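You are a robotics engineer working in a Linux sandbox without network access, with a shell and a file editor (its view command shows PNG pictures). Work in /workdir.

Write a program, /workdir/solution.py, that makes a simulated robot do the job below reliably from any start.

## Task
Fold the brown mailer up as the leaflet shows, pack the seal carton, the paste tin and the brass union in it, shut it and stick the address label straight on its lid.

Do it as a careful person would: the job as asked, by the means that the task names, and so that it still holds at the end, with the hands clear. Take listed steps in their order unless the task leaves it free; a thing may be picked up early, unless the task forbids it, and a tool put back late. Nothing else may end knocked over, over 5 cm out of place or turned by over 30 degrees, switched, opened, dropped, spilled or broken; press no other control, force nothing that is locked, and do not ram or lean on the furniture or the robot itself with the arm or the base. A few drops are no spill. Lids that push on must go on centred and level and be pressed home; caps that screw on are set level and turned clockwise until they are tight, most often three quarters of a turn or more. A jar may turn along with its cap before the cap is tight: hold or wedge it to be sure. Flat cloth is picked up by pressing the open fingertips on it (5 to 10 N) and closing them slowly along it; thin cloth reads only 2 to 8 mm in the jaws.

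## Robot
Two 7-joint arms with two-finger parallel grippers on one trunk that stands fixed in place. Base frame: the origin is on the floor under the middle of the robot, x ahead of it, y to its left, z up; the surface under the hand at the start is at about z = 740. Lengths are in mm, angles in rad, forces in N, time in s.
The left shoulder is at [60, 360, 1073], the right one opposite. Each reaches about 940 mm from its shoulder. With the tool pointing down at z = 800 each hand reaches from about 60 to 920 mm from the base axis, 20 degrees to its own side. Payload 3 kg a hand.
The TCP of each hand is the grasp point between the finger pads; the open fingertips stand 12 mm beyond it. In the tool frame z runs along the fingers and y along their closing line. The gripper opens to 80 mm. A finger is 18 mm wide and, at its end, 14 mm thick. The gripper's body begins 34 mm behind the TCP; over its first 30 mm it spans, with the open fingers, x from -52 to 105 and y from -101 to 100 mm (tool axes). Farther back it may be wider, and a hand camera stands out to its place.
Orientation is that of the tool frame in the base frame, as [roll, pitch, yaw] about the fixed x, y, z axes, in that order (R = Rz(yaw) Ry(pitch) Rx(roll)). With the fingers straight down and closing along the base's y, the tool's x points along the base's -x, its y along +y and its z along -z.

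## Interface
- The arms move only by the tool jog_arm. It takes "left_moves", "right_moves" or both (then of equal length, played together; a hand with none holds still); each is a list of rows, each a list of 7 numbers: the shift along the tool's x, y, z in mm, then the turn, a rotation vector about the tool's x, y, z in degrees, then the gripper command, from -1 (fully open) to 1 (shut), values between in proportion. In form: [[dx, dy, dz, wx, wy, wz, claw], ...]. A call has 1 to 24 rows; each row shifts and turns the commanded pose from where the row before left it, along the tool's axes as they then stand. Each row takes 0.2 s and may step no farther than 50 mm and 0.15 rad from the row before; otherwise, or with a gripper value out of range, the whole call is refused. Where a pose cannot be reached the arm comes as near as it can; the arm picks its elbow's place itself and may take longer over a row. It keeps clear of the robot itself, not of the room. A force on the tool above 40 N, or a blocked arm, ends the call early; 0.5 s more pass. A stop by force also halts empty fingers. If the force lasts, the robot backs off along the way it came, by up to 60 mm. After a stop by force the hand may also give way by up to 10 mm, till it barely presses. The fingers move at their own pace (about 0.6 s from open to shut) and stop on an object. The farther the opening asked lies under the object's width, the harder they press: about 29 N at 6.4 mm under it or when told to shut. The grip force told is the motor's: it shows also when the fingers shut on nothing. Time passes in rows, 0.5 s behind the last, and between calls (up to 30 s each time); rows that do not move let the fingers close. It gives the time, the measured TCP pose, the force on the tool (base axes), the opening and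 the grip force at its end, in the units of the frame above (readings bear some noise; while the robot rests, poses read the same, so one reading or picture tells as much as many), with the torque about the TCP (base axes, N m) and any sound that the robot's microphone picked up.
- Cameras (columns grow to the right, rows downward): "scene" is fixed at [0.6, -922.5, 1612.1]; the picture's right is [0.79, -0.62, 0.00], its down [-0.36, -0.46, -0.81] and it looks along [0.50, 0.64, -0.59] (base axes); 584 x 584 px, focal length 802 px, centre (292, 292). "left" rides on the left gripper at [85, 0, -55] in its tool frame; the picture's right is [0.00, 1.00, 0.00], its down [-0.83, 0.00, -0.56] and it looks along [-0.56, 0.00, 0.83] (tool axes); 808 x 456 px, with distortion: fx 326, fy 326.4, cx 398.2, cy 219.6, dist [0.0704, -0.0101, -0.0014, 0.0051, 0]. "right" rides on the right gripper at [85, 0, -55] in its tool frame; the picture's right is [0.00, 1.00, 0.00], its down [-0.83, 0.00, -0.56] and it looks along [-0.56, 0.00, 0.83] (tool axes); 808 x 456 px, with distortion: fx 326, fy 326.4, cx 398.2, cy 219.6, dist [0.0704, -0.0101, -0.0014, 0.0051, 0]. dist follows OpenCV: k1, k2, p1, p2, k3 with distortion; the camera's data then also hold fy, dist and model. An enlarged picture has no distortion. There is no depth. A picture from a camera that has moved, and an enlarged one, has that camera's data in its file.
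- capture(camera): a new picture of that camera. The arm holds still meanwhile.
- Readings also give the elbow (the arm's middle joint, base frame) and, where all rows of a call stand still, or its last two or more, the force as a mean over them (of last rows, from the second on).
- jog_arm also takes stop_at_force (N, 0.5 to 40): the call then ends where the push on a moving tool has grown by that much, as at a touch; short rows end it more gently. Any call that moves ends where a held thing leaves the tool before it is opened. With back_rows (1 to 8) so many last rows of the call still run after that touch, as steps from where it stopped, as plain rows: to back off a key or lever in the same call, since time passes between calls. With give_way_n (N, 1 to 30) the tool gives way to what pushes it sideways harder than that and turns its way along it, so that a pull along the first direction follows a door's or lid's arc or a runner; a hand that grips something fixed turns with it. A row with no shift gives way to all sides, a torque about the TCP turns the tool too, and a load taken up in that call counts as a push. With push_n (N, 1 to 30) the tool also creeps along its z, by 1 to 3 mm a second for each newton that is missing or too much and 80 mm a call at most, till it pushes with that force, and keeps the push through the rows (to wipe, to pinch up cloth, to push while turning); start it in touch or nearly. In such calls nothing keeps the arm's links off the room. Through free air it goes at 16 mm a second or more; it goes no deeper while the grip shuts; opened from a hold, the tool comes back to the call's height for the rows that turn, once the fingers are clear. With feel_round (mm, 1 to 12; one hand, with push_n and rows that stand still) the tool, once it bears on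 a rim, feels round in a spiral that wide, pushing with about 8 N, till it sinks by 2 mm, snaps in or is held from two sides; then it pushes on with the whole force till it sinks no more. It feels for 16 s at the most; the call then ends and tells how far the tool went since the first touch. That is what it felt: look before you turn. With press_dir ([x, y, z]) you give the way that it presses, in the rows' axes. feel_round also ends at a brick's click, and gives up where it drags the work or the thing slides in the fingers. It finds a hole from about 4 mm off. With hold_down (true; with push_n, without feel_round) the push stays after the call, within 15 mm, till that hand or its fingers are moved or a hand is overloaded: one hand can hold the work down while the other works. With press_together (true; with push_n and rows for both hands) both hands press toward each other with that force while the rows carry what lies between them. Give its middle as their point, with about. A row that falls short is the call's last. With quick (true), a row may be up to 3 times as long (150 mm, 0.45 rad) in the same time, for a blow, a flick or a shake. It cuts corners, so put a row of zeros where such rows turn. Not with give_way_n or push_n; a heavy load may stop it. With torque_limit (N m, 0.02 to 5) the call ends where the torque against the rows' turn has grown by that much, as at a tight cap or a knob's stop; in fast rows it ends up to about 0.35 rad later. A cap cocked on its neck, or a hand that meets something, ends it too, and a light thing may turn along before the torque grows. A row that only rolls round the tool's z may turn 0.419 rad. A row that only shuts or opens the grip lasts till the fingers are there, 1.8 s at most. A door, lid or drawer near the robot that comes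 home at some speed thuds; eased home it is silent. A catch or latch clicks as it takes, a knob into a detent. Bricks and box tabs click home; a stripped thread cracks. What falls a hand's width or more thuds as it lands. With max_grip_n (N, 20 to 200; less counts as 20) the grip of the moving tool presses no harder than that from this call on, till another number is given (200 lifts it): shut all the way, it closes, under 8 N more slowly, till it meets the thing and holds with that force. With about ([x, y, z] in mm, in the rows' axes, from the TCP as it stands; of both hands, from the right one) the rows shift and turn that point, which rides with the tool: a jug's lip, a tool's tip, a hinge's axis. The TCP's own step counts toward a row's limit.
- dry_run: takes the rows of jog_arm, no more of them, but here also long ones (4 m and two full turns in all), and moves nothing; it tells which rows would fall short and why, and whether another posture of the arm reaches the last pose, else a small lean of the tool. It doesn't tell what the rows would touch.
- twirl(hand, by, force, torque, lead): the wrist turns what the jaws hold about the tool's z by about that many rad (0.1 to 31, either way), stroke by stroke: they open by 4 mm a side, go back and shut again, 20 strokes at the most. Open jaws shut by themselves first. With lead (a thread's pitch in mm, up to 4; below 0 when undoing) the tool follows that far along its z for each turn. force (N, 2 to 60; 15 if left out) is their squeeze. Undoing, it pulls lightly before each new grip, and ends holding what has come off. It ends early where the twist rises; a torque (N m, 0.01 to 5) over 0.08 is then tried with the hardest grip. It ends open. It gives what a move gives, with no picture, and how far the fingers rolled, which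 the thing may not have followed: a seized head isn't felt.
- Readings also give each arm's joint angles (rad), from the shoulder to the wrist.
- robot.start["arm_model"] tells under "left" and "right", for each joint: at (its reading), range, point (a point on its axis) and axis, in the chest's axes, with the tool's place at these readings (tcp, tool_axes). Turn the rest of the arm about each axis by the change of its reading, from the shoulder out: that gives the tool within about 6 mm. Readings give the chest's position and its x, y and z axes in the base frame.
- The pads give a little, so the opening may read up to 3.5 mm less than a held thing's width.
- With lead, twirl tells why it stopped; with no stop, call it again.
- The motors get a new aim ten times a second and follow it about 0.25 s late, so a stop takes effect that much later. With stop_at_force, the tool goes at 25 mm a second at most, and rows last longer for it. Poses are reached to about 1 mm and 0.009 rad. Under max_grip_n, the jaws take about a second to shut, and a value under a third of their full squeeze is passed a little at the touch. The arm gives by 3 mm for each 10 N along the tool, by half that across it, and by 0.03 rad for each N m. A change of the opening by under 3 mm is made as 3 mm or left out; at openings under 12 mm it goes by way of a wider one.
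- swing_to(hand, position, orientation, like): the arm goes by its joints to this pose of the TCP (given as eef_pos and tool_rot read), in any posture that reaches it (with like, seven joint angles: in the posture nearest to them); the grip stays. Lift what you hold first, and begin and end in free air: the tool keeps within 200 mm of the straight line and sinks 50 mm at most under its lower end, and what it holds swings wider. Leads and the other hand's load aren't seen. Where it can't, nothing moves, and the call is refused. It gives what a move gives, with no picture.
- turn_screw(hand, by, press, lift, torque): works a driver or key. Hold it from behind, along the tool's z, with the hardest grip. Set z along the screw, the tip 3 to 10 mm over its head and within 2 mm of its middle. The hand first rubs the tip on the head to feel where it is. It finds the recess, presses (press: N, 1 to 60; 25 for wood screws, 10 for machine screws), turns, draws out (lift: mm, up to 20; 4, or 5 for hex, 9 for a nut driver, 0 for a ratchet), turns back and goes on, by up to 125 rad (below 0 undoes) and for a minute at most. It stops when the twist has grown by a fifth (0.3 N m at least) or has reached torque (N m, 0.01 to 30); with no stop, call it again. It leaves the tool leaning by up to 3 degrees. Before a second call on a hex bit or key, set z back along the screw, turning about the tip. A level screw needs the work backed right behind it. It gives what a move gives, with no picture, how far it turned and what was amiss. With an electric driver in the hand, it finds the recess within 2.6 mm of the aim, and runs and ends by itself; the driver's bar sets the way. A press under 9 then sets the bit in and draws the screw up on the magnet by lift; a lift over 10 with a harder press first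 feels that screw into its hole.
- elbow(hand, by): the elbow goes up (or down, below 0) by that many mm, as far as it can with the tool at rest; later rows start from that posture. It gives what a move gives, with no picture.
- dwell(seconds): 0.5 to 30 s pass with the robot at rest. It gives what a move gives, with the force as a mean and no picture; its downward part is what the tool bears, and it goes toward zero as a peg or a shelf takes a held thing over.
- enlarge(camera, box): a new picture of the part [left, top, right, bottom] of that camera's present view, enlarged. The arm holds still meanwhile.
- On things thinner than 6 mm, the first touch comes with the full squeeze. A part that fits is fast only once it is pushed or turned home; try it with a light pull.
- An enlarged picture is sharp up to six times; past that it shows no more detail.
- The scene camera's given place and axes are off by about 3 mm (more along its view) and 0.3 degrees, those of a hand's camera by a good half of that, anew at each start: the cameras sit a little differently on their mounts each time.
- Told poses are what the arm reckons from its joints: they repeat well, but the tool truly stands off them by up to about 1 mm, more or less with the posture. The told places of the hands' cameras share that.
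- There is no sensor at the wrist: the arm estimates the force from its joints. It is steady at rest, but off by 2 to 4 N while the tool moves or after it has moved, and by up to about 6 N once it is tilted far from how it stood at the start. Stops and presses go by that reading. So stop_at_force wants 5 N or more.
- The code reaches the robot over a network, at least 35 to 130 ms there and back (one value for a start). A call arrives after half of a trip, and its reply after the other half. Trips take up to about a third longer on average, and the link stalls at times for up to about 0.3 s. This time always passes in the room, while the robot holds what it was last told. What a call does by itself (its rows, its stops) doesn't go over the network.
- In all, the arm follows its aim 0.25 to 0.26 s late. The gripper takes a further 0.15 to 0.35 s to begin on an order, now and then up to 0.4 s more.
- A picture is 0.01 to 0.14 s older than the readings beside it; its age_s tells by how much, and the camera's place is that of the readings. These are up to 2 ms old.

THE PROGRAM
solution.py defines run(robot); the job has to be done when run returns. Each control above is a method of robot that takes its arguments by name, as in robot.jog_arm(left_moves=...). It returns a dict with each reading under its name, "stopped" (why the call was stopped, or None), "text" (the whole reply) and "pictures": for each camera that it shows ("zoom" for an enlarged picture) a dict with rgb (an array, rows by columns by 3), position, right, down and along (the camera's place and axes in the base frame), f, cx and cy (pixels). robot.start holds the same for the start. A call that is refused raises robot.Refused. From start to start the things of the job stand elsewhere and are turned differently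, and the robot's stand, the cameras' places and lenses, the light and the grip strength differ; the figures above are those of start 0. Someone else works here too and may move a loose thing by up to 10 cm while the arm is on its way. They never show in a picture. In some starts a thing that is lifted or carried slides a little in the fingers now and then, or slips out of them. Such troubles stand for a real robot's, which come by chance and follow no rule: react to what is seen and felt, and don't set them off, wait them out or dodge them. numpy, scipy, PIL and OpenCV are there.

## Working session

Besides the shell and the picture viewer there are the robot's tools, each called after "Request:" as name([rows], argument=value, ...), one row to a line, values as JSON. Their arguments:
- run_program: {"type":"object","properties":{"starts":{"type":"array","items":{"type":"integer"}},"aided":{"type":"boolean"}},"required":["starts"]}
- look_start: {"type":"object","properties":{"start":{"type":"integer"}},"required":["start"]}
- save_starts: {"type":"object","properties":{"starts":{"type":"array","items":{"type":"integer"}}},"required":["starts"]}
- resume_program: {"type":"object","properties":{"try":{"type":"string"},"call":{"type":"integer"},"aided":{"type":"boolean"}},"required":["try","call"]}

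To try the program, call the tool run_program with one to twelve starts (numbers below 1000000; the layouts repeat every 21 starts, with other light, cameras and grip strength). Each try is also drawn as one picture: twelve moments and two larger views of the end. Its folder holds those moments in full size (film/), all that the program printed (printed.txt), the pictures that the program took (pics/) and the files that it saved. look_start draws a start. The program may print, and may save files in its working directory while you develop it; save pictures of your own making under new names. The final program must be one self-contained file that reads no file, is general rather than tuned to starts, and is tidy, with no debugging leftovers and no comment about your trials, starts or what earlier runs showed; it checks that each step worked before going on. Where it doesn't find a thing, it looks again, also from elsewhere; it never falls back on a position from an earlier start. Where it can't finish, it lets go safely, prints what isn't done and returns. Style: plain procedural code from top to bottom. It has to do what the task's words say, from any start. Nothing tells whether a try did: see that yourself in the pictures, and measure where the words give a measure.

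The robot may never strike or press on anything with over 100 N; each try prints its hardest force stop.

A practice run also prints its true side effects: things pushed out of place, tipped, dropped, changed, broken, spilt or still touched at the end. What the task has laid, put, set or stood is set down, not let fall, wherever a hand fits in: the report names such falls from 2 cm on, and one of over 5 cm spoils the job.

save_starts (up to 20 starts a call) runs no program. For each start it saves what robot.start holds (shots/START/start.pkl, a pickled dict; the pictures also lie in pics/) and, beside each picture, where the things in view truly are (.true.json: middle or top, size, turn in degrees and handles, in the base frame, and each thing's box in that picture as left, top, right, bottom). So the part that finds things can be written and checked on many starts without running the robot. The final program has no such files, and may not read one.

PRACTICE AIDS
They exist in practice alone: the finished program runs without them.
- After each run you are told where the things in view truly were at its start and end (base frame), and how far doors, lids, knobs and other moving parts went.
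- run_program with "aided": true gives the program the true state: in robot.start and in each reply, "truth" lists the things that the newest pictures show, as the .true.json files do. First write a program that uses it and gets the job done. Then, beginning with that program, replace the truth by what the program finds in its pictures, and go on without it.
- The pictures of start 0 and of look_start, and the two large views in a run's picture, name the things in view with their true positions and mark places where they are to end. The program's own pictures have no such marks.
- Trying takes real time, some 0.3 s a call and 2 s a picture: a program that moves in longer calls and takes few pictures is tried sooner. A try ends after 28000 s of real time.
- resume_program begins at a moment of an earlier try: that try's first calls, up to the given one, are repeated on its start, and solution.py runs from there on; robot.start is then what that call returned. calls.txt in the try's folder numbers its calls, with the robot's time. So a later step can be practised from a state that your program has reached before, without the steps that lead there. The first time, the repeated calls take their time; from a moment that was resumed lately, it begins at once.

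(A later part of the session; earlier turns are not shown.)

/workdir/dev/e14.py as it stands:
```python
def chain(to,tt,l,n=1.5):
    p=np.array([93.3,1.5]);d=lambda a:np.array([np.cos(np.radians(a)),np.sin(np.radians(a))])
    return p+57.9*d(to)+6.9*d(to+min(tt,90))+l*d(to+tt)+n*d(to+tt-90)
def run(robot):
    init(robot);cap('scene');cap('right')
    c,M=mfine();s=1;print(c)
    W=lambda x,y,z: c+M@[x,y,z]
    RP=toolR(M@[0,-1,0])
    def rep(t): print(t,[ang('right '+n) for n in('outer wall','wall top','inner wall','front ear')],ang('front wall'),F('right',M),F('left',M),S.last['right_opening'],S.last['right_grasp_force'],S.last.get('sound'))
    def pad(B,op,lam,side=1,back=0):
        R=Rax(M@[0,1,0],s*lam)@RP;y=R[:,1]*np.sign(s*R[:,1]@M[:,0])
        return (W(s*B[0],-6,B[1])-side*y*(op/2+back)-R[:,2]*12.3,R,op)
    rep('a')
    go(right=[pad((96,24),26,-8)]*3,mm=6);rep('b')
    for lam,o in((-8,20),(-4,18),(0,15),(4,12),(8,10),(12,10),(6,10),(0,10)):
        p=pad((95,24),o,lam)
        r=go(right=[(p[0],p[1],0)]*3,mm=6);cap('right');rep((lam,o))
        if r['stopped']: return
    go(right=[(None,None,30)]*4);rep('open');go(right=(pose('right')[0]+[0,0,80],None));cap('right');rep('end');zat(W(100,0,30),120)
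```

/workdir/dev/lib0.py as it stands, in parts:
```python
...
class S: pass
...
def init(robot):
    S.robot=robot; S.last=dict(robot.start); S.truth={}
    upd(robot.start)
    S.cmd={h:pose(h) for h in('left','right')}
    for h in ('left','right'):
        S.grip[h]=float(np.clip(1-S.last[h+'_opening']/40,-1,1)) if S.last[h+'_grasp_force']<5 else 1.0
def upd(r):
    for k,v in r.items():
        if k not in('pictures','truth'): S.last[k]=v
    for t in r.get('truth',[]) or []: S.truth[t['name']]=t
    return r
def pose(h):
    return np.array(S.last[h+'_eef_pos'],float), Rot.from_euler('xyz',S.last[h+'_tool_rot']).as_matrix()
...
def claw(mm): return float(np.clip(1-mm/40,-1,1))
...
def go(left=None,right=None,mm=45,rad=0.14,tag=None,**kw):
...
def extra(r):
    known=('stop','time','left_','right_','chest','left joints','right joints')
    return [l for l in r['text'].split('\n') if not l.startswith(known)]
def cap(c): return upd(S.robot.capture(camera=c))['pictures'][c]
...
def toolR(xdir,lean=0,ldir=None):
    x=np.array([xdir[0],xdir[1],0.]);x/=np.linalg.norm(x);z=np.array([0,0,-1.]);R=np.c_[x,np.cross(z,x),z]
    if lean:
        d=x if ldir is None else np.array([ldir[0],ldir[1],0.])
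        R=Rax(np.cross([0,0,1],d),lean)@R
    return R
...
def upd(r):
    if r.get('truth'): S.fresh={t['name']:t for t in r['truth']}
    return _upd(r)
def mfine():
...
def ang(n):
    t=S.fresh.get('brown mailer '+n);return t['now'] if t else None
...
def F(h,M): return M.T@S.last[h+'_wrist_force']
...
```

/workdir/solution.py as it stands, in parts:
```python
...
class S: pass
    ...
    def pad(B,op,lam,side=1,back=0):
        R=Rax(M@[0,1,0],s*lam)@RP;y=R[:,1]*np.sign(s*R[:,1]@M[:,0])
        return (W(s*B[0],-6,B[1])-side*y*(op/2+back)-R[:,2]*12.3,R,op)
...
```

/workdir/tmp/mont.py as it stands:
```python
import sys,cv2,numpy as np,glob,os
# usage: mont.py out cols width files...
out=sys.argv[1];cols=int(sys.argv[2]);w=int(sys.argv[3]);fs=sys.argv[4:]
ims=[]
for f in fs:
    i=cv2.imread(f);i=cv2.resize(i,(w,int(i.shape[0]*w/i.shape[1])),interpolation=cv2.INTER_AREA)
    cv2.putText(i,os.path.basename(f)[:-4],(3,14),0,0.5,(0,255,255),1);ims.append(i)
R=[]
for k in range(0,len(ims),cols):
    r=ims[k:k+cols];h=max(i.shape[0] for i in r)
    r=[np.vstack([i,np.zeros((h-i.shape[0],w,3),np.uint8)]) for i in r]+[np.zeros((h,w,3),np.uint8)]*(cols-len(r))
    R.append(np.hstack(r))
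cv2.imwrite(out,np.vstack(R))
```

Request:
resume_program(try="030_start5", call=208, aided=true)

```text
start 5: the program ran to its end; ended at 468 s after 24 calls; force stops 0; side effects: spk mailer front is still touched; picture: runs/031_start5/film.png
truly, at the start (base frame, mm): brown mailer middle [568.0, 37.0, 741.0], turned -88.0 degrees; seal carton middle [861.0, 227.0, 748.0], turned 61.0 degrees; brown mailer inside top [572.0, 37.0, 743.0], turned -88.0 degrees; paste tin middle [662.0, 410.0, 748.0], turned -124.0 degrees; brass union middle [528.0, 280.0, 748.0], turned 19.0 degrees; address label middle [795.0, -230.0, 815.0], turned -116.0 degrees; brown mailer right inner wall middle [574.0, -150.0, 741.0], turned to 0.0 degrees (shut 90.0, open 0.0); brown mailer right wall top middle [573.0, -118.0, 741.0], turned to 0.0 degrees (shut 90.0, open 0.0); brown mailer right back ear middle [653.0, -74.0, 741.0], turned to 0.0 degrees (shut 90.0, open 0.0); brown mailer right outer wall middle [572.0, -86.0, 741.0], turned to -0.0 degrees (shut 90.0, open 0.0); brown mailer left inner wall middle [561.0, 223.0, 741.0], turned to 0.0 degrees (shut 90.0, open 0.0); brown mailer left wall top middle [563.0, 192.0, 741.0], turned to 0.0 degrees (shut 90.0, open 0.0); brown mailer right lid wing middle [735.0, -61.0, 741.0], turned to 0.0 degrees (shut 90.0, open 0.0); brown mailer left front ear middle [483.0, 147.0, 741.0], turned to -0.0 degrees (shut 90.0, open 0.0); label feeder middle [836.0, -250.0, 777.0], turned -116.0 degrees; brown mailer left outer wall middle [564.0, 159.0, 741.0], turned to -0.0 degrees (shut 90.0, open 0.0)
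truly, at the end (base frame, mm): brown mailer middle [514.0, 31.0, 742.0], turned -89.0 degrees; seal carton middle [861.0, 227.0, 748.0], turned 61.0 degrees; brown mailer inside top [518.0, 31.0, 743.0], turned -89.0 degrees; paste tin middle [662.0, 410.0, 748.0], turned -124.0 degrees; brass union middle [528.0, 280.0, 748.0], turned 19.0 degrees; address label middle [795.0, -230.0, 815.0], turned -116.0 degrees; brown mailer right wall top middle [515.0, -60.0, 801.0], turned to 75.0 degrees (shut 90.0, open 0.0); brown mailer front wall middle [461.0, 30.0, 770.0], turned to 90.1 degrees (shut 90.0, open 0.0); brown mailer left front ear middle [456.0, 143.0, 769.0], turned to -9.1 degrees (shut 90.0, open 0.0); brown mailer right inner wall middle [515.0, -56.0, 773.0], turned to 104.0 degrees (shut 90.0, open 0.0); brown mailer right outer wall middle [515.0, -63.0, 771.0], turned to 89.7 degrees (shut 90.0, open 0.0); brown mailer right front ear middle [485.0, -60.0, 769.0], turned to 89.5 degrees (shut 90.0, open 0.0); brown mailer left outer wall middle [513.0, 153.0, 742.0], turned to 0.3 degrees (shut 90.0, open 0.0); brown mailer left wall top middle [513.0, 185.0, 742.0], turned to 0.0 degrees (shut 90.0, open 0.0); brown mailer right back ear middle [597.0, -82.0, 742.0], turned to 0.9 degrees (shut 90.0, open 0.0); brown mailer left inner wall middle [512.0, 217.0, 742.0], turned to -0.0 degrees (shut 90.0, open 0.0)
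truly, parts that move: brown mailer right inner wall turns from 90 (shut) to 0 (open) degrees: 0 at the start, 0 to 120.9 on the way, 104 at the end; brown mailer right wall top turns from 90 (shut) to 0 (open) degrees: 0 at the start, 0 to 100 on the way, 75 at the end; brown mailer right back ear turns from 90 (shut) to 0 (open) degrees: 0 at the start, 0 to 0.9 on the way, 0.9 at the end; brown mailer right outer wall turns from 90 (shut) to 0 (open) degrees: -0 at the start, -0 to 90.5 on the way, 89.7 at the end; brown mailer left inner wall turns from 90 (shut) to 0 (open) degrees: 0 at the start, 0 to 0 on the way, -0 at the end; brown mailer left wall top turns from 90 (shut) to 0 (open) degrees: 0 at the start, 0 to 0 on the way, 0 at the end; brown mailer right lid wing turns from 90 (shut) to 0 (open) degrees: 0 at the start, 0 to 0 on the way, 0 at the end; brown mailer left front ear turns from 90 (shut) to 0 (open) degrees: -0 at the start, -9.1 to -0 on the way, -9.1 at the end
[514.8  31.4 740. ]
a [90.4, 100.0, 48.5, 90.0] 90.3 [ 2.5 -2.9  4.2] [-1.8 -3.4  7.8] 27.6 1.4 None
b [90.4, 99.4, 58.5, 90.0] 90.3 [3.5 2.6 4.2] [-1.8 -2.3  7.3] 26.9 8.1 None
(-8, 20) [90.5, 69.4, 110.7, 89.9] 90.2 [12.6  0.1  9.4] [-4.6 -2.9  8. ] 10.8 33.4 None
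(-4, 18) [90.4, 67.7, 112.3, 89.9] 90.2 [9.5 2.3 4.5] [-5.4 -4.4 10.6] 9.7 28.8 None
(0, 15) [90.3, 64.0, 115.8, 89.7] 90.3 [4.1 3.3 3.8] [-4.9 -3.6  9.6] 9.2 27.9 None
(4, 12) [90.3, 61.0, 118.6, 89.8] 90.3 [ 2.9 -0.7  3.5] [-1.9 -1.9  8.1] 9.4 28.4 None
(8, 10) [90.4, 59.8, 119.8, 89.8] 90.3 [-1.3 -0.3  3.3] [ 1.7 -1.   9.6] 10.6 32.4 None
(12, 10) [90.4, 58.6, 120.9, 89.9] 90.2 [-3.5 -0.9  2.7] [ 3.8 -1.5  9.8] 11.7 37.4 None
(6, 10) [90.0, 68.0, 112.0, 89.5] 90.3 [-1.4 -1.   1.2] [ 0.5 -4.3 13.6] 10.1 31.6 None
(0, 10) [89.9, 75.0, 105.3, 89.5] 90.2 [ 3.7 -1.   3.8] [ 1.4 -1.8  9. ] 9.2 28.5 None
open [89.7, 75.0, 104.0, 89.5] 90.1 [ 3.2  0.6 -0.1] [ 1.2 -2.1  9.6] 30.4 0.2 None
end [89.7, 75.0, 104.0, 89.5] 90.1 [ 1.4  0.3 -0.6] [ 1.  -1.3 10.1] 30.4 0.1 None
```

```bash
cd /workdir
f=$(ls runs/031_start5/pics/*.png | tail -3); echo $f; python3 tmp/mont.py tmp/a.png 2 700 $(ls runs/031_start5/pics/*right.png | tail -1) $(ls runs/031_start5/pics/*zoom.png | tail -1); awk '$1>208' runs/031_start5/calls.txt | grep jog | tr '\n' ';' | sed 's/ s jog_arm//g'
```

```text
runs/031_start5/pics/272_right.png runs/031_start5/pics/273_scene.png runs/031_start5/pics/274_zoom.png
211 452.9;212 455.2;214 456.5;216 457.8;218 459.1;220 460.4;222 461.8;224 463.1;226 464.4;228 466.7;229 467.7;
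```

View /workdir/tmp/a.png

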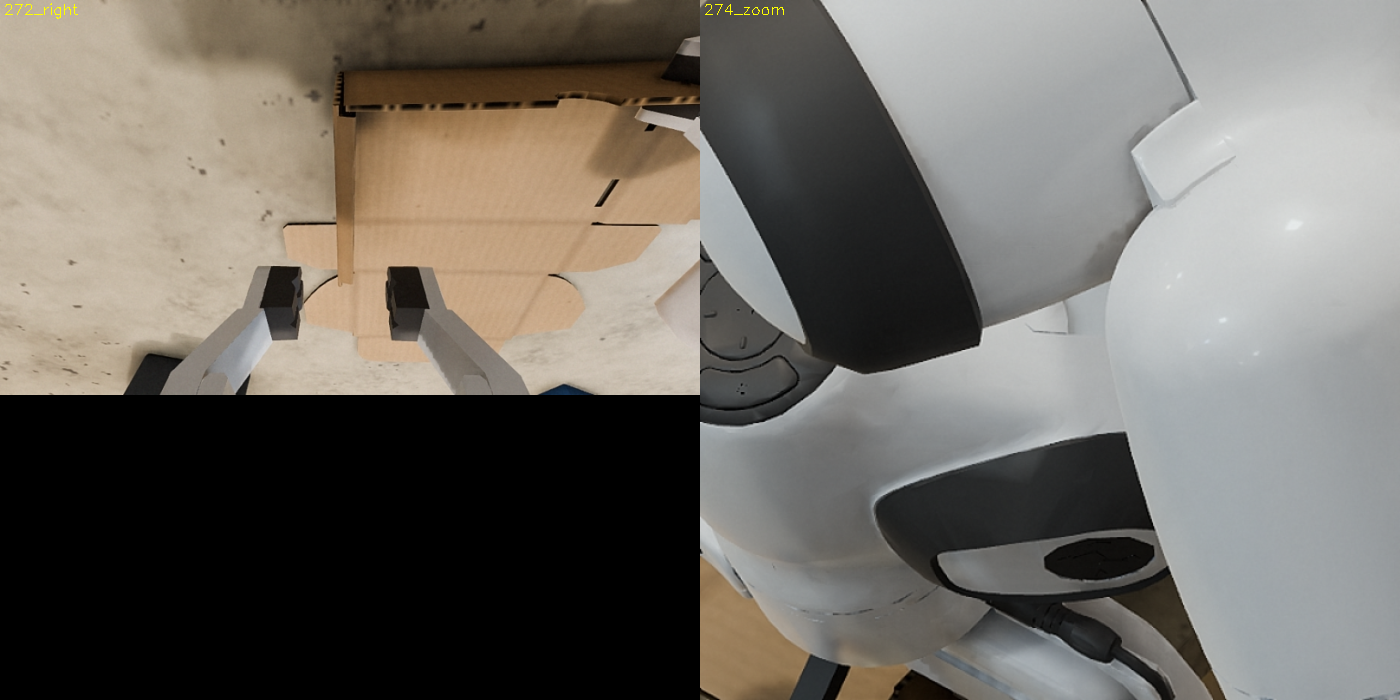

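```bash
cd /workdir; cat > dev/e15.py <<'E'
def run(robot):
    init(robot);cap('scene');cap('right')
    c,M=mfine();s=1;print(c)
    W=lambda x,y,z: c+M@[x,y,z]
    RP=toolR(M@[0,-1,0])
    def rep(t): print(t,[ang('right '+n) for n in('outer wall','wall top','inner wall','front ear')],ang('front wall'),F('right',M),F('left',M),pose('right')[0][2]-740-12.3)
    go(right=[(W(89-10,-6,130),RP,6)]*4);go(right=(W(89-10,-6,82),RP,6));rep('a')
    for f in (8,15,22):
        r=upd(robot.jog_arm(right_moves=[[0,0,0,0,0,0,claw(6)]]*8,push_n=f));rep(f);print(extra(r),r['stopped'])
    print(r['text'],list(r))
    upd(robot.dwell(seconds=8));rep('dw')
    S.cmd['right']=pose('right')
    go(right=(pose('right')[0]+[0,0,60],None));rep('rel')
    go(left=[(None,None,50)]*4);rep('left open');upd(robot.dwell(seconds=5));rep('left open');cap('right')
E
cat dev/lib0.py dev/e15.py > solution.py
```

```text
(no output)
```

Request:
resume_program(try="031_start5", call=229, aided=true)

```text
start 5: the program ran to its end; ended at 495 s after 12 calls; force stops 0; side effects: none; picture: runs/032_start5/film.png
truly, at the start (base frame, mm): brown mailer middle [568.0, 37.0, 741.0], turned -88.0 degrees; seal carton middle [861.0, 227.0, 748.0], turned 61.0 degrees; brown mailer inside top [572.0, 37.0, 743.0], turned -88.0 degrees; paste tin middle [662.0, 410.0, 748.0], turned -124.0 degrees; brass union middle [528.0, 280.0, 748.0], turned 19.0 degrees; address label middle [795.0, -230.0, 815.0], turned -116.0 degrees; brown mailer right inner wall middle [574.0, -150.0, 741.0], turned to 0.0 degrees (shut 90.0, open 0.0); brown mailer right wall top middle [573.0, -118.0, 741.0], turned to 0.0 degrees (shut 90.0, open 0.0); brown mailer right back ear middle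 [653.0, -74.0, 741.0], turned to 0.0 degrees (shut 90.0, open 0.0); brown mailer right outer wall middle [572.0, -86.0, 741.0], turned to -0.0 degrees (shut 90.0, open 0.0); brown mailer left inner wall middle [561.0, 223.0, 741.0], turned to 0.0 degrees (shut 90.0, open 0.0); brown mailer left wall top middle [563.0, 192.0, 741.0], turned to 0.0 degrees (shut 90.0, open 0.0); brown mailer right lid wing middle [735.0, -61.0, 741.0], turned to 0.0 degrees (shut 90.0, open 0.0); brown mailer left front ear middle [483.0, 147.0, 741.0], turned to -0.0 degrees (shut 90.0, open 0.0); label feeder middle [836.0, -250.0, 777.0], turned -116.0 degrees; brown mailer left outer wall middle [564.0, 159.0, 741.0], turned to -0.0 degrees (shut 90.0, open 0.0)
truly, at the end (base frame, mm): brown mailer middle [514.0, 31.0, 742.0], turned -89.0 degrees; seal carton middle [861.0, 227.0, 748.0], turned 61.0 degrees; brown mailer inside top [518.0, 31.0, 743.0], turned -89.0 degrees; paste tin middle [662.0, 410.0, 748.0], turned -124.0 degrees; brass union middle [528.0, 280.0, 748.0], turned 19.0 degrees; address label middle [795.0, -230.0, 815.0], turned -116.0 degrees; brown mailer front wall middle [461.0, 30.0, 770.0], turned to 90.3 degrees (shut 90.0, open 0.0); brown mailer left front ear middle [456.0, 143.0, 769.0], turned to -9.1 degrees (shut 90.0, open 0.0); brown mailer right wall top middle [515.0, -59.0, 800.0], turned to 89.9 degrees (shut 90.0, open 0.0); brown mailer right inner wall middle [515.0, -56.0, 771.0], turned to 89.4 degrees (shut 90.0, open 0.0); brown mailer right outer wall middle [515.0, -63.0, 771.0], turned to 89.5 degrees (shut 90.0, open 0.0); brown mailer left outer wall middle [513.0, 153.0, 742.0], turned to 0.3 degrees (shut 90.0, open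 0.0); brown mailer right front ear middle [485.0, -60.0, 769.0], turned to 89.5 degrees (shut 90.0, open 0.0); brown mailer left wall top middle [512.0, 186.0, 742.0], turned to 0.0 degrees (shut 90.0, open 0.0); brown mailer left inner wall middle [512.0, 217.0, 742.0], turned to -0.0 degrees (shut 90.0, open 0.0); brown mailer right back ear middle [596.0, -82.0, 742.0], turned to 0.9 degrees (shut 90.0, open 0.0)
truly, parts that move: brown mailer right inner wall turns from 90 (shut) to 0 (open) degrees: 0 at the start, 0 to 120.9 on the way, 89.4 at the end; brown mailer right wall top turns from 90 (shut) to 0 (open) degrees: 0 at the start, 0 to 100 on the way, 89.9 at the end; brown mailer right back ear turns from 90 (shut) to 0 (open) degrees: 0 at the start, 0 to 0.9 on the way, 0.9 at the end; brown mailer right outer wall turns from 90 (shut) to 0 (open) degrees: -0 at the start, -0 to 90.5 on the way, 89.5 at the end; brown mailer left inner wall turns from 90 (shut) to 0 (open) degrees: 0 at the start, 0 to 0 on the way, -0 at the end; brown mailer left wall top turns from 90 (shut) to 0 (open) degrees: 0 at the start, 0 to 0 on the way, 0 at the end; brown mailer right lid wing turns from 90 (shut) to 0 (open) degrees: 0 at the start, 0 to 0 on the way, 0 at the end; brown mailer left front ear turns from 90 (shut) to 0 (open) degrees: -0 at the start, -9.1 to -0 on the way, -9.1 at the end
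[514.2  30.6 740. ]
a [89.7, 75.1, 104.0, 89.5] 90.1 [ 2.8 -0.5 -0.6] [ 1.2 -1.3  7.8] 69.40000000000005
8 [90.2, 80.9, 98.4, 89.7] 90.1 [ 2.8 -4.   7.9] [ 2.1 -0.6  6.9] 60.800000000000026
['heard: click, click'] None
15 [90.5, 85.5, 94.8, 90.1] 90.1 [ 3.7 -6.9 15.2] [ 1.9 -1.   8.2] 60.7
[] None
22 [90.5, 90.9, 89.4, 90.2] 90.0 [ 5.  -8.2 22.2] [ 2. -1.  8.] 59.90000000000005
[] None
time: 476.9
left_eef_pos: [460.9, 84.5, 782.4]
left_tool_rot: [3.141, 0.487, 1.581]
left_wrist_force: [-1.0, -2.0, 8.0]
left_mean force: [-0.57, -1.7, 7.44]
left_ft_torque: [0.34, 0.04, 0.02]
left_opening: 3.0
left_grasp_force: 37.1
left_joint angles: [-0.11, 0.534, 0.703, 2.428, 1.079, 0.103, -2.145]
left_elbow: [280.2, 330.8, 1312.8]
right_eef_pos: [508.5, -46.9, 812.2]
right_tool_rot: [-3.138, 0.004, -3.133]
right_wrist_force: [-8.2, -5.1, 22.2]
right_mean force: [-7.77, -4.96, 21.11]
right_ft_torque: [-0.17, 0.21, -0.05]
right_opening: 7.1
right_grasp_force: 1.9
right_joint angles: [0.578, 0.445, 0.03, 2.222, -0.037, 0.475, 0.628]
right_elbow: [235.2, -243.0, 1323.0]
right joints allow a turn about the tool's z of: [0.698, -4.887]
chest position: [-0.8, -0.1, 1072.9]
chest axes: [[1.0, 0.0, 0.0007], [0.0, 1.0, 0.0001], [-0.0007, -0.0001, 1.0]]
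stops so far: 1, the hardest at 42 N ['stopped', 'text', 'time', 'left_eef_pos', 'left_tool_rot', 'left_wrist_force', 'left_mean force', 'left_ft_torque', 'left_opening', 'left_grasp_force', 'left_joint angles', 'left_elbow', 'right_eef_pos', 'right_tool_rot', 'right_wrist_force', 'right_mean force', 'right_ft_torque', 'right_opening', 'right_grasp_force', 'right_joint angles', 'right_elbow', "right joints allow a turn about the tool's z of", 'chest position', 'chest axes', 'stops so far', 'truth', 'pictures']
dw [90.5, 91.0, 89.4, 90.2] 90.0 [ 4.8 -7.7 22.1] [2.8 1.5 3.8] 59.90000000000005
rel [89.5, 89.9, 89.4, 89.5] 90.3 [ 1.3  0.6 -2. ] [-0.6 -2.6 13.1] 109.7
left open [89.5, 89.9, 89.4, 89.5] 90.3 [ 0.9  1.1 -1. ] [ 0.2 -0.5  0.3] 109.59999999999998
left open [89.5, 89.9, 89.4, 89.5] 90.3 [ 0.8  1.1 -0.9] [ 0.1 -0.6  0.3] 109.59999999999998
```

```bash
cd /workdir
cat dev/e7.py; sed -n 1,200p tmp/arm.py | head -70
```

```text
def F(h,M): return M.T@S.last[h+'_wrist_force']
def run(robot):
    init(robot)
    c,M=mfine()
    W=lambda x,y,z: c+M@[x,y,z]
    RH=toolR(M@[0,-1,0])
    go(right=(W(0,0,150),RH,80),left=((550,400,1000),toolR([0,1,0])))
    go(right=(W(0,0,26),RH));go(right=(W(0,0,10),RH),mm=1.6,tag='press')
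    c=np.array([478,30,740.]);M=Rz(-90);RH=toolR(M@[0,-1,0])
    go(right=(W(0,0,10),RH),mm=10,tag='drag');go(right=(W(0,0,150),RH));cap('scene');cap('right')
    c,M=mfine();print(c,np.degrees(np.arctan2(M[1,0],M[0,0])))
    def roll(ph,r=53,op=0):
        a=np.radians(ph);d=M@[0,-np.cos(a),np.sin(a)]
        return (W(35,-53.5,1.5)+r*d,Rax(M@[1,0,0],90-ph)@toolR(M@[1,0,0]),op)
    def fork(out,op=30,ps=20):
        p,R,_=roll(ps);return (W(35,-53.5-50,1.5)-R[:,2]*out,R,op)
    go(right=[roll(90,180,30),roll(55,150,30),fork(60)],tag='pre');go(right=fork(0),mm=10,tag='in')
    cap('scene');cap('right');zat(W(0,-50,30),150)
    go(right=[roll(20,53,14)]*2,mm=6);go(right=[roll(20,53,0)]*3,tag='shut');print(ang('front wall'))
    p=20
    for top in (60,95,110,118,124):
        go(right=[roll(p,53,0)]*3)
        go(right=[roll(q) for q in np.linspace(p,top,8)[1:]]+[roll(top)]*2)
        print('top',top,ang('front wall'),F('right',M),np.round(M.T@S.last['right_ft_torque']*100),S.last['right_opening'],S.last['right_grasp_force'],end=' ')
        go(right=[roll(q) for q in np.linspace(top,top-28,5)[1:]])
        go(right=[roll(top-28,53,30)]*4);p=ang('front wall');print('rest',p,S.truth['brown mailer']['centre'])
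    go(right=roll(p,120,30))
    zat(W(0,0,30),200);A()
import sys;sys.path.insert(0,'/workdir/dev')
from lib0 import *
DH=[(0,333,0),(0,0,-90),(0,316,90),(82.5,0,90),(-82.5,384,-90),(0,0,90),(88,0,90)]
LO=np.array([-2.862,-1.728,-2.862,-3.037,-2.862,0.0175,-2.862]);HI=np.array([2.862,1.728,2.862,-0.105,2.862,3.717,2.862])
MI=np.diag([1.,-1,1])
def frames(q):
    T=np.eye(4);T[:3,3]=[60,-360,740];out=[]
    for (a,d,al),t in zip(DH,q):
        ca,sa,c,s=np.cos(np.radians(al)),np.sin(np.radians(al)),np.cos(t),np.sin(t)
        T=T@np.array([[c,-s,0,a],[s*ca,c*ca,-sa,-sa*d],[s*sa,c*sa,ca,ca*d],[0,0,0,1]]);out.append(T)
    E=np.eye(4);E[:3,:3]=Rz(135);E[2,3]=207
    return out+[T@E]
def std(j): return np.array([j[0],j[1],j[2],-j[3],j[4],np.pi-j[5],j[6]+np.pi/4])
Q0=std([0.1,0.1,0.07,2.1,0,0.9,0.15])
def ik(h,p,R,q=None,pull=0.05):
    if h=='left': p=MI@p;R=MI@R@MI
    if q is None:
        q=Q0.copy();az=np.arctan2(p[1]+360,p[0]-60);q[0]=az
        yw=(np.arctan2(R[1,0],R[0,0])-np.pi-az+2.1)%(2*np.pi)-2.1;q[6]=np.pi/4-yw
    q=q.copy()
    for i in range(120):
        F=frames(q);T=F[-1];e=np.r_[(p-T[:3,3])/300,Rot.from_matrix(R@T[:3,:3].T).as_rotvec()]
        J=np.array([np.r_[np.cross(f[:3,2],T[:3,3]-f[:3,3])/300,f[:3,2]] for f in F[:7]]).T
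        Ji=J.T@np.linalg.inv(J@J.T+1e-3*np.eye(6));d=Ji@e+(np.eye(7)-np.linalg.pinv(J)@J)@((Q0-q)*[1,1,1,1,1,1,0]*pull*(i<100))
        q=np.clip(q+d*min(1,0.3/max(1e-9,abs(d).max())),LO,HI)
        if i>30 and abs(d).max()<1e-3: break
    return q,np.linalg.norm(e[:3])*300+np.linalg.norm(e[3:])*57
SP={2:[(0,0,-100,60),(0,0,-60,55),(80,60,0,55),(80,20,0,55)],3:[(0,0,20,55),(0,0,60,55),(-80,95,0,60),(-80,60,0,55)],
4:[(0,55,0,60),(0,75,0,56),(0,0,-220,60),(0,50,-180,52),(10,80,-140,25),(10,85,-110,25),(10,90,-80,25),(10,95,-50,25),(-10,80,-140,25),(-10,85,-110,25),(-10,90,-80,25),(-10,95,-50,25)],
5:[(0,0,0,52),(44,0,0,48),(80,35,0,48),(88,-10,0,48)],6:[(0,0,70,46),(20,40,80,25),(40,20,80,25),(40,60,85,22),(60,40,85,22)]}
def spheres(h,q):
    F=frames(q);S_=np.array([np.r_[(F[k]@[*s[:3],1])[:3],s[3]] for k,v in SP.items() for s in v])
    if h=='left': S_[:,1]*=-1
    return S_
def boxes(op):
    o=op/2
    return [((-20,-102,-105),(20,102,-34)),((-53,-16,-80),(-32,16,-44)),((80,-14,-80),(108,14,-50)),((25,-6,-95),(85,6,-72)),
            ((-9,o,-6),(9,o+14.3,12.3)),((-9,-o-14.3,-6),(9,-o,12.3)),((-10,o+7,-34),(10,o+25,-6)),((-10,-o-25,-34),(10,-o-7,-6))]
def hpts(p,R,op,step=8,which=None):
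    P=[]
    for i,(a,b) in enumerate(boxes(op)):
        if which is not None and i not in which: continue
        g=np.stack(np.meshgrid(*[np.linspace(x,y,int((y-x)/step)+2) for x,y in zip(a,b)]),-1).reshape(-1,3)
        P.append(g[((g==a)|(g==b)).any(1)])
    return np.vstack(P)@R.T+p
def hdist(X,p,R,op,which=None):
    L=(X-p)@R;d=np.full(len(X),1e9)
    for i,(a,b) in enumerate(boxes(op)):
        if which is not None and i not in which: continue
        e=np.maximum(np.array(a)-L,L-np.array(b));d=np.minimum(d,np.linalg.norm(np.maximum(e,0),axis=1)+np.minimum(e.max(1),0))
    return d
def clear(L,Rr,qs=None):
    (ql,el),(qr,er)=ik('left',*L[:2],qs and qs[0]),ik('right',*Rr[:2],qs and qs[1])
    a,b=spheres('left',ql),spheres('right',qr)
    ll=(np.linalg.norm(a[:,None,:3]-b[None,:,:3],axis=2)-a[:,None,3]-b[None,:,3]).min()
    hl=min((hdist(a[:,:3],*Rr)-a[:,3]).min(),(hdist(b[:,:3],*L)-b[:,3]).min())
    hh=hdist(hpts(*L),*Rr).min()
    low=min((a[:,2]-a[:,3]).min(),(b[:,2]-b[:,3]).min(),hpts(*L,which=(0,1,2))[:,2].min(),hpts(*Rr,which=(0,1,2))[:,2].min())-740
    lim=min(np.minimum(q-LO,HI-q).min() for q in(ql,qr))
    return dict(link=round(ll),handlink=round(hl),hand=round(hh),low=round(low),err=round(max(el,er),1),lim=round(lim,2))
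if __name__=='__main__':
    d=pickle.load(open('/workdir/shots/5/start.pkl','rb'))
    for h in('left','right'):
        q=std(d[h+'_joint angles']);T=frames(q)[-1];print(T[:3,3],d[h+'_eef_pos'],np.round(T[:3,:3].ravel(),2),frames(q)[3][:3,3],d[h+'_elbow'])
    print('019 block',clear((np.array([418.7,137.4,892.]),toolR([0,1,0]),80),(np.array([561.6,62.6,793]),toolR([1,0,0],15),50)))
    print('96 spacing',clear((np.array([600,48,850.]),toolR([0,1,0]),80),(np.array([600,-48,850.]),toolR([0,-1,0]),50)))
```

```bash
cd /workdir; mkdir -p src; cat > src/a_base.py <<'E'
from types import SimpleNamespace

import cv2
import numpy as np
from scipy.spatial.transform import Rotation as Rot

# Sides are +1 (right) and -1 (left). The mailer's frame has its origin on the table under the middle of
# the bottom panel, x along the long side to the right, y toward the lid and z up.
HAND = {1: "right", -1: "left"}
TIP, THICK, WIDE = 12.3, 14.3, 18.0     # fingertip beyond the TCP, its thickness and its width
NARROW, OPEN = 6.0, 78.0                # jaw openings for pushing with both fingers or with one
HALF = 53.5                             # middle of the bottom to the front and back creases
Z = np.array([0.0, 0.0, 1.0])

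S = SimpleNamespace(robot=None, read={}, aim={}, gap={}, loaded=set(), table=740.0,
                    origin=np.zeros(3), axes=np.eye(3))


class Failed(Exception):
    """A step could not be brought to its end."""


def spin(axis, degrees):
    axis = np.asarray(axis, float)
    return Rot.from_rotvec(np.radians(degrees) * axis / np.linalg.norm(axis)).as_matrix()


def unit(degrees):
    return np.array([np.cos(np.radians(degrees)), np.sin(np.radians(degrees))])


def heading(v):
    return float(np.degrees(np.arctan2(v[1], v[0])))


def wrap(degrees, period=360.0):
    return (degrees + period / 2) % period - period / 2


# ---------------------------------------------------------------- moving the arms

def note(reply):
    S.read.update({k: v for k, v in reply.items() if k != "pictures"})
    return reply


def measured(s):
    h = HAND[s]
    return np.array(S.read[h + "_eef_pos"], float), Rot.from_euler("xyz", S.read[h + "_tool_rot"]).as_matrix()


def force(s):
    return np.array(S.read[HAND[s] + "_wrist_force"], float)


def opening(s):
    return S.read[HAND[s] + "_opening"]


def claw(gap):
    return float(np.clip(1 - gap / 40, -1, 1))


def move(s, *poses, step=45.0, still=0, **options):
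    """Take one hand through poses (point, axes, opening); None keeps a part. True if it got there."""
    p, R = S.aim[s]
    rows = []
    for pose in poses:
        q, Q, gap = (tuple(pose) + (None, None))[:3]
        q = p if q is None else np.asarray(q, float)
        Q = R if Q is None else Q
        S.gap[s] = S.gap[s] if gap is None else gap
        w = Rot.from_matrix(R.T @ Q).as_rotvec()
        n = max(1, int(np.ceil(max(np.linalg.norm(q - p) / step, np.linalg.norm(w) / 0.14))))
        for _ in range(n):
            rows.append([*map(float, R.T @ (q - p) / n), *map(float, np.degrees(w) / n), claw(S.gap[s])])
            R = R @ Rot.from_rotvec(w / n).as_matrix()
        p, R = q, Q
    rows += [[0.0] * 6 + [claw(S.gap[s])]] * still
    for i in range(0, len(rows), 24):
        reply = note(S.robot.jog_arm(**{HAND[s] + "_moves": rows[i:i + 24]}, **options))
        if reply["stopped"] or "out of reach" in reply["text"]:
            debug_stop(s, reply, p)
            for side in (HAND if reply["stopped"] else [s]):
                S.aim[side] = measured(side)
            return False
    S.aim[s] = p, R
    return True


def jaws(s, gap):
    return move(s, (None, None, gap), still=3)


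def wait(seconds):
    note(S.robot.dwell(seconds=seconds))


def press(s, newtons, hold=False):
    """Creep along the fingers till they push with this force; with hold the push stays on."""
    for _ in range(3):
        if move(s, still=6, push_n=newtons, **({"hold_down": True} if hold else {})):
            return True
    return False


def back_off(s, distance=40.0):
    """Draw the hand back along its fingers, and take its aim from where it then stands."""
    p, R = S.aim[s]
    move(s, (p - distance * R[:, 2],), step=20, still=1)
    S.aim[s] = measured(s)


def upright(camera):
    """Fingers straight down, with the hand's camera toward this direction of the base frame."""
    x = np.array([camera[0], camera[1], 0.0]) / np.hypot(camera[0], camera[1])
    return np.column_stack([x, np.cross(-Z, x), -Z])


def tilt_of(R):
    axis = np.cross(-Z, R[:, 2])
    return axis / max(np.linalg.norm(axis), 1e-9) * np.arccos(np.clip(-R[2, 2], -1, 1))


def travel(s, pose):
    """Go straight to a pose in free air. The wrist turns by way of the outward side, clear of its stop."""
    (p, R), (q, Q) = S.aim[s], pose[:2]
    tilts = [tilt_of(A) for A in (R, Q)]
    turns = [(s * (heading(Rot.from_rotvec(-t).apply(A[:, 0])) - 180) + 75) % 360 - 75
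             for t, A in zip(tilts, (R, Q))]
    n = int(abs(turns[1] - turns[0]) // 30) + 1
    way = [(p + (q - p) * u, Rot.from_rotvec(tilts[0] + (tilts[1] - tilts[0]) * u).as_matrix()
            @ upright(unit(180 + s * (turns[0] + (turns[1] - turns[0]) * u))), *pose[2:])
           for u in np.arange(1, n + 1) / n]
    return move(s, *way)


# ---------------------------------------------------------------- poses in the mailer's frame

def place_mailer(x, y, yaw):
    S.origin, S.axes = np.array([x, y, S.table]), spin(Z, yaw)


def at(x, y, z):
    return S.origin + S.axes @ [x, y, z]


def tool(camera, lean=(0, 0)):
    """Tool axes with the camera toward one direction and the hand leaning toward another by so many degrees."""
    R = upright(S.axes @ [*camera, 0])
    if np.hypot(*lean) > 0:
        R = spin(np.cross(Z, S.axes @ [*lean, 0]), np.hypot(*lean)) @ R
    return R


def tips(point, R, gap, finger=None, depth=0.0):
    """The pose with the middle of the fingertips at a point, or else with the tip of the finger that lies
    toward a given direction there, at some depth behind its pad."""
    p = at(*point) - TIP * R[:, 2]
    if finger is not None:
        p = p - R[:, 1] * np.sign(R[:, 1] @ S.axes @ [*finger, 0]) * (gap / 2 + depth)
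    return p, R, gap


def swung(pose, pivot, axis, degrees):
    """A pose turned about an axis of the mailer's frame."""
    T, c = spin(S.axes @ axis, degrees), at(*pivot)
    return (c + T @ (pose[0] - c), T @ pose[1], *pose[2:])


def drawn_back(pose, distance):
    return (pose[0] - distance * pose[1][:, 2], *pose[1:])


def aside(s, R=None, gap=None):
    """Bring a hand to its waiting place beside the mailer and turn it there."""
    hub = at(s * 300, -40, 160)
    if np.linalg.norm(S.aim[s][0] - hub) > 5:
        move(s, (np.append(S.aim[s][0][:2], max(S.aim[s][0][2], hub[2])),))
    travel(s, (hub, S.aim[s][1] if R is None else R, gap))
E
cat > src/c_fold.py <<'E'


# ---------------------------------------------------------------- folding

X = np.array([1.0, 0.0, 0.0])
Y = np.array([0.0, 1.0, 0.0])
FRONT_CREASE, BACK_CREASE = (0, -HALF, 1.5), (0, HALF, 1.5)


def fold_front():
    """Take the overhanging front wall by its faces, start the back crease with it, then stand it up."""
    def held(angle, gap=0.0):
        return swung((at(40, -HALF, 54.5), tool((1, 0)), gap), FRONT_CREASE, X, 90 - angle)

    stay = tips((-50, 72, 8), tool((0, 1), (0, 15)), 40)
    travel(-1, drawn_back(stay, 120))
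    move(-1, drawn_back(stay, 12))
    move(-1, stay, step=6)
    press(-1, 12, hold=True)
    report("held")
    fork = (at(40, -HALF - 50, 1.5), held(20)[1], 30)
    travel(1, drawn_back(held(90, 30), 130))
    move(1, drawn_back(held(55, 30), 100), drawn_back(fork, 60))
    move(1, fork, step=10)
    move(1, held(20, 14), step=6, still=1)
    jaws(1, 0)
    report("fork")
    move(1, *[swung(held(20), BACK_CREASE, X, -a) for a in range(5, 56, 5)])
    wait(3)
    report("base up")
    move(1, *[swung(held(20), BACK_CREASE, X, -a) for a in range(50, 24, -5)])
    back_off(-1, 130)
    move(1, *[swung(held(20), BACK_CREASE, X, -a) for a in range(20, -1, -5)])
    report("base down")
    move(1, *[held(a) for a in range(27, 119, 7)])
    wait(5)
    report("front up")
    move(1, *[held(a) for a in range(112, 69, -7)])
    jaws(1, 40)
    back_off(1, 90)
    report("front rest")


def fold_back():
    """Push the lid over toward the front till the back wall is folded far enough to stand by itself."""
    def behind(radius, angle, gap=OPEN, lean=10):
        y, z = np.array([HALF, 1.5]) + radius * unit(angle) + 1.5 * unit(angle - 90)
        return tips((-20, y, z), tool((-1, 0), (0, lean)), gap, (0, -1), THICK)

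    stay = tips((180, 0, 9), tool((1, 0), (20, 0)), 70)
    travel(1, drawn_back(stay, 120))
    move(1, drawn_back(stay, 12))
    move(1, stay, step=6)
    press(1, 14, hold=True)
    start = behind(222, 10, NARROW, 0)
    travel(-1, (start[0] + 130 * Z, *start[1:]))
    move(-1, start)
    report("behind")
    move(-1, *[behind(205, a, NARROW, 0) for a in (14, 20, 26, 32, 40)], step=12)
    report("40")
    move(-1, *[behind(200, a, NARROW, 0) for a in (48, 56, 64, 72, 80)], step=15)
    over = [(197, 90), (195, 100), (195, 110), (195, 120), (195, 128), (190, 135), (150, 138), (100, 139), (52, 139)]
    move(-1, *[behind(r, a, gap) for (r, a), gap in zip(over, (20, 35, 50, 65) + (OPEN,) * 5)], step=15)
    report("139")
    move(-1, behind(47, 152), step=2)
    wait(10)
    report("overfold")
    move(-1, behind(52, 139), step=4)
    move(-1, *[behind(*o) for o in over[::-1]], behind(195, 80), behind(200, 70), step=15)
    back_off(-1, 70)
    back_off(1, 100)
    report("back rest")


def wall_hold(s, gap=0.0):
    """The pose in which a hand holds the upright front wall, leaning away from the other hand."""
    return at(s * 52, -HALF, 44), tool((s, 0), (s * 25, 0)), gap


def take_front_wall(s, leaning):
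    grip = swung(wall_hold(s, 60), FRONT_CREASE, X, leaning)
    aside(s, grip[1], 60)
    high = drawn_back(grip, 70)
    move(s, (high[0] - 25 * S.axes[:, 1],), (drawn_back(grip, 30)[0] - 8 * S.axes[:, 1],))
    move(s, grip, step=12)
    jaws(s, 0)
    move(s, wall_hold(s), step=4)
    move(s, (wall_hold(s)[0] - 2 * Z,), step=1.5)
    report("wall taken")


def leave_front_wall(s):
    jaws(s, 40)
    move(s, (drawn_back(S.aim[s], 70)[0] - 12 * S.axes[:, 1],), step=20)
    aside(s)


def around(hinge, radius, angle):
    """Where the middle of a fingertip stands when it pushes a flap to this angle: outward, and off its wall."""
    normal = unit(angle - 90)
    return np.array([hinge, 0]) + radius * unit(angle) + normal * (1.5 + np.abs(normal) @ [THICK / 2, WIDE / 2])


def fold_front_ear(s):
    def pushing(angle):
        x, off = around(90, 33, angle)
        return tips((s * x, off - HALF, 31), tool((0, -1)), OPEN, (-s, 0), THICK / 2)

    aside(s, tool((0, -1)), OPEN)
    move(s, drawn_back(pushing(-25), 70), pushing(-25))
    move(s, *[pushing(a) for a in range(-10, 161, 10)], step=8)
    wait(8)
    report("front ear")
    move(s, *[pushing(a) for a in range(150, 59, -15)], step=10)
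    back_off(s, 70)
    report("front ear rest")


def fold_back_ear(s):
    """The wing above the ear bars the way round, so the ear is first pulled forward from the side."""
    def pulling(x, off):
        return tips((s * x, HALF - off, 14), tool((s, 0), (s * 30, 0)), OPEN, (0, 1))

    def pushing(angle):
        x, off = around(90, 33, angle)
        wall = np.interp(angle, [90, 160], [86, 66])
        y, z = np.array([HALF, 1.5]) + 24 * unit(180 - wall) * [-1, 1] + off * unit(90 + wall)
        return tips((s * x, y, z), tool((0, -1), (0, -25)), OPEN, (-s, 0), THICK / 2)

    aside(s, pulling(0, 0)[1], OPEN)
    move(s, drawn_back(pulling(170, -24), 70), pulling(170, -24))
    move(s, pulling(124, -24), pulling(124, 10), pulling(120, 25), pulling(113, 37), step=10)
    wait(3)
    report("pulled")
    move(s, pulling(124, 20), pulling(170, 15), step=15)
    back_off(s, 80)
    aside(s, pushing(0)[1], OPEN)
    outside = (pushing(35)[0] + s * 35 * S.axes[:, 0], *pushing(35)[1:])
    move(s, drawn_back(outside, 60), outside)
    report("pull rest")
    move(s, *[pushing(a) for a in range(40, 161, 10)], step=8)
    wait(8)
    report("back ear")
    move(s, *[pushing(a) for a in range(150, 59, -15)], step=10)
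    back_off(s, 80)
    report("back ear rest")


def on_flap(outer, over, along):
    """A point on the outer face of the inner side wall, with the outer wall at one angle and the inner wall
    turned over from it by another."""
    return (np.array([93.3, 1.5]) + 57.9 * unit(outer) + 6.9 * unit(outer + min(over, 90))
            + along * unit(outer + over) + 1.5 * unit(outer + over - 90))


def side_pose(s, point, gap, lean, finger, depth=0.0):
    return tips((s * point[0], -6, point[1]), tool((0, -1), (s * lean, 0)), gap, (s * finger, 0), depth)


def raise_side(s):
    """Tip the blank by the held front wall, get a finger under the side flap and fold it up."""
    aside(s, side_pose(s, (0, 0), OPEN, 30, 1)[1], OPEN)
    hold = wall_hold(-s)
    move(-s, swung((hold[0] + 16 * Z, *hold[1:]), (-s * 52, 0, 16), Y, -s * 5), step=6)
    report("tipped")
    move(s, side_pose(s, (280, 70), OPEN, 30, 1), side_pose(s, (280, 12), OPEN, 30, 1))
    move(s, side_pose(s, (205, 10), OPEN, 30, 1), step=15)
    move(-s, (hold[0] + 5 * Z, hold[1]), step=6)
    move(-s, (hold[0] - 3 * Z,), step=1.5)
    report("under")
    up = ((20, 0, OPEN, 30), (32, 6, OPEN, 30), (45, 14, 60, 30), (58, 24, 40, 25), (70, 36, 35, 20))
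    way = [side_pose(s, on_flap(a, b, 42), gap, lean, 1) for a, b, gap, lean in up]
    move(s, *way, step=10)
    report("side up")
    move(s, *way[::-1][:4], side_pose(s, (245, 55), OPEN, 30, 1), step=15)
    back_off(s, 80)
    report("side rest")


def stand_back_wall(s):
    def behind(y, z):
        return tips((s * 55, y, z), tool((0, -1)), OPEN, (-s, 0), THICK / 2)

    aside(s, tool((0, -1)), OPEN)
    move(s, (at(s * 280, -20, 250),), behind(165, 240), behind(165, 180))
    move(s, behind(100, 188), behind(47, 192), step=10)
    report("erect")
    move(s, behind(75, 192), step=10)
    move(s, behind(75, 240), (at(s * 280, -20, 250),))


def close_side(s):
    """Roll the side flap over the ears, squeeze its tabs to their slots and press them home."""
    def inner(point, gap, lean):
        return side_pose(s, point, gap, lean, -1, THICK)

    aside(s, inner((0, 0), 55, 22)[1], 55)
    move(s, inner((235, 110), 55, 22), inner((235, 40), 55, 22))
    move(s, *[inner(on_flap(a, b, 57) - [0, 14], 55, 22) for a, b in ((30, 0), (45, 5), (60, 8), (75, 10), (88, 12))],
         *[inner(on_flap(90, b, 46), 55, 22) for b in (30, 50, 65)], step=10)
    report("over")
    for over, lean, outside in ((78, 25, 102), (90, 25, 97), (100, 22, 95.5), (110, 19, 95.5), (120, 16, 95.5),
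                                (135, 9, 95.5), (150, 0, 95.5)):
        point = on_flap(90, over, 37)
        move(s, side_pose(s, point, (outside - point[0]) / unit(lean)[0], lean, -1), step=6, still=1)
    report("150")
    move(s, side_pose(s, (96, 24), 26, -8, 1), step=6, still=2)
    move(s, (side_pose(s, (95, 24), 16, -8, 1)[0], None, 0), step=6, still=4)
    report("squeeze")
    move(s, (side_pose(s, (95, 22), 10, 0, 1)[0], tool((0, -1)), 0), step=2, still=2)
    report("squeeze 2")
    jaws(s, 30)
    back_off(s, 70)
    top = tips((s * 88, -6, 70), tool((0, -1)), NARROW, (s, 0), THICK / 2)
    move(s, drawn_back(top, 25), still=3)
    move(s, top, step=8)
    for newtons in (10, 20):
        press(s, newtons)
        report("top")
    wait(2)
    back_off(s, 80)
    report("side done")
E
cat > src/y_debug.py <<'E'


np.set_printoptions(precision=1, suppress=True, linewidth=200)
D = SimpleNamespace(truth={}, fresh={})
_note = note
def note(reply):
    if reply.get("truth"):
        D.fresh = {t["name"]: t for t in reply["truth"]}; D.truth.update(D.fresh)
    for l in reply.get("text", "").split("\n"):
        if l.startswith("heard"): print("   ", l)
    return _note(reply)
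def debug_stop(s, reply, p):
    known = ('time', 'left_', 'right_', 'chest', 'left joints', 'right joints', 'stop')
    print("  !!", HAND[s], "t=%.0f" % reply["time"], (reply["stopped"] or "")[:90], "err", S.axes.T @ (measured(s)[0] - p),
          [l[:150] for l in reply["text"].split("\n") if not l.startswith(known)])
def short(n): return n[13:].replace("right ", "R").replace("left ", "L").replace(" wall", "").replace("front", "f").replace("back", "b").replace(" ear", "E").replace("lid wing", "wing").replace("wall ", "")
def report(tag, cams=("left", "right")):
    seen = {}
    for c in cams:
        note(S.robot.capture(camera=c)); seen.update(D.fresh)
    m = D.truth["brown mailer"]
    print("%-14s t=%.0f" % (tag, S.read["time"]), " ".join("%s=%.0f" % (short(n), t["now"]) for n, t in sorted(seen.items()) if "now" in t and abs(t["now"]) > 1.5),
          "| d", (S.axes.T @ (np.array(m["centre"]) - S.origin)).round(), m["yaw"], m["tilt"], "L", (S.axes.T @ force(-1)).round(), "R", (S.axes.T @ force(1)).round(), "o %.0f %.0f" % (opening(-1), opening(1)))
PIV = {'back wall': (0, 53.5), 'front wall': (0, -53.5), 'left outer wall': (-93.3, 0), 'right outer wall': (93.3, 0)}
def true_pose():
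    T = {}
    for c in ("scene", "left", "right"):
        note(S.robot.capture(camera=c)); T.update(D.fresh)
    a = [(0, 0)]; b = [D.truth['brown mailer']['centre'][:2]]
    for n, p in PIV.items():
        if 'brown mailer ' + n in T: a.append(p); b.append(T['brown mailer ' + n]['pivot'][:2])
    a = np.array(a, float); b = np.array(b, float); th = D.truth['brown mailer']['yaw']
    if len(a) > 2:
        A = a - a.mean(0); B = b - b.mean(0); th = np.degrees(np.arctan2((A[:, 0] * B[:, 1] - A[:, 1] * B[:, 0]).sum(), (A * B).sum()))
    place_mailer(*(b.mean(0) - spin(Z, th)[:2, :2] @ a.mean(0)), th)
    print("pose", S.origin[:2], round(th, 1))
def begin(robot):
    S.robot = robot; note(robot.start)
    for s in HAND:
        S.aim[s] = measured(s); S.gap[s] = 0 if S.read[HAND[s] + "_grasp_force"] > 15 else opening(s)
E
cat > src/z_run.py <<'E'
def run(robot):
    begin(robot); true_pose()
    travel(-1, (np.array([550, 400, 1000.]), upright([0, 1])))
    for _ in range(3):
        d = np.array([494, 40]) - S.origin[:2]
        if np.linalg.norm(d) < 6: break
        p = tips((0, 0, 8), tool((0, -1)), OPEN)
        travel(1, drawn_back(p, 120)); move(1, drawn_back(p, 12)); move(1, p, step=6); press(1, 10)
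        move(1, (S.aim[1][0] + [*(1.2 * d), 0],), step=10, push_n=10); back_off(1, 150); true_pose()
    fold_front(); true_pose()
    fold_back(); true_pose()
E
cat > build.sh <<'E'
cat src/a_base.py $(ls src/[b-x]_*.py) src/y_debug.py src/z_run.py > solution.py; python3 -m pyflakes solution.py 2>/dev/null; python3 -c "import ast;ast.parse(open('solution.py').read())"
E
sh build.sh
```

```text
(no output)
```

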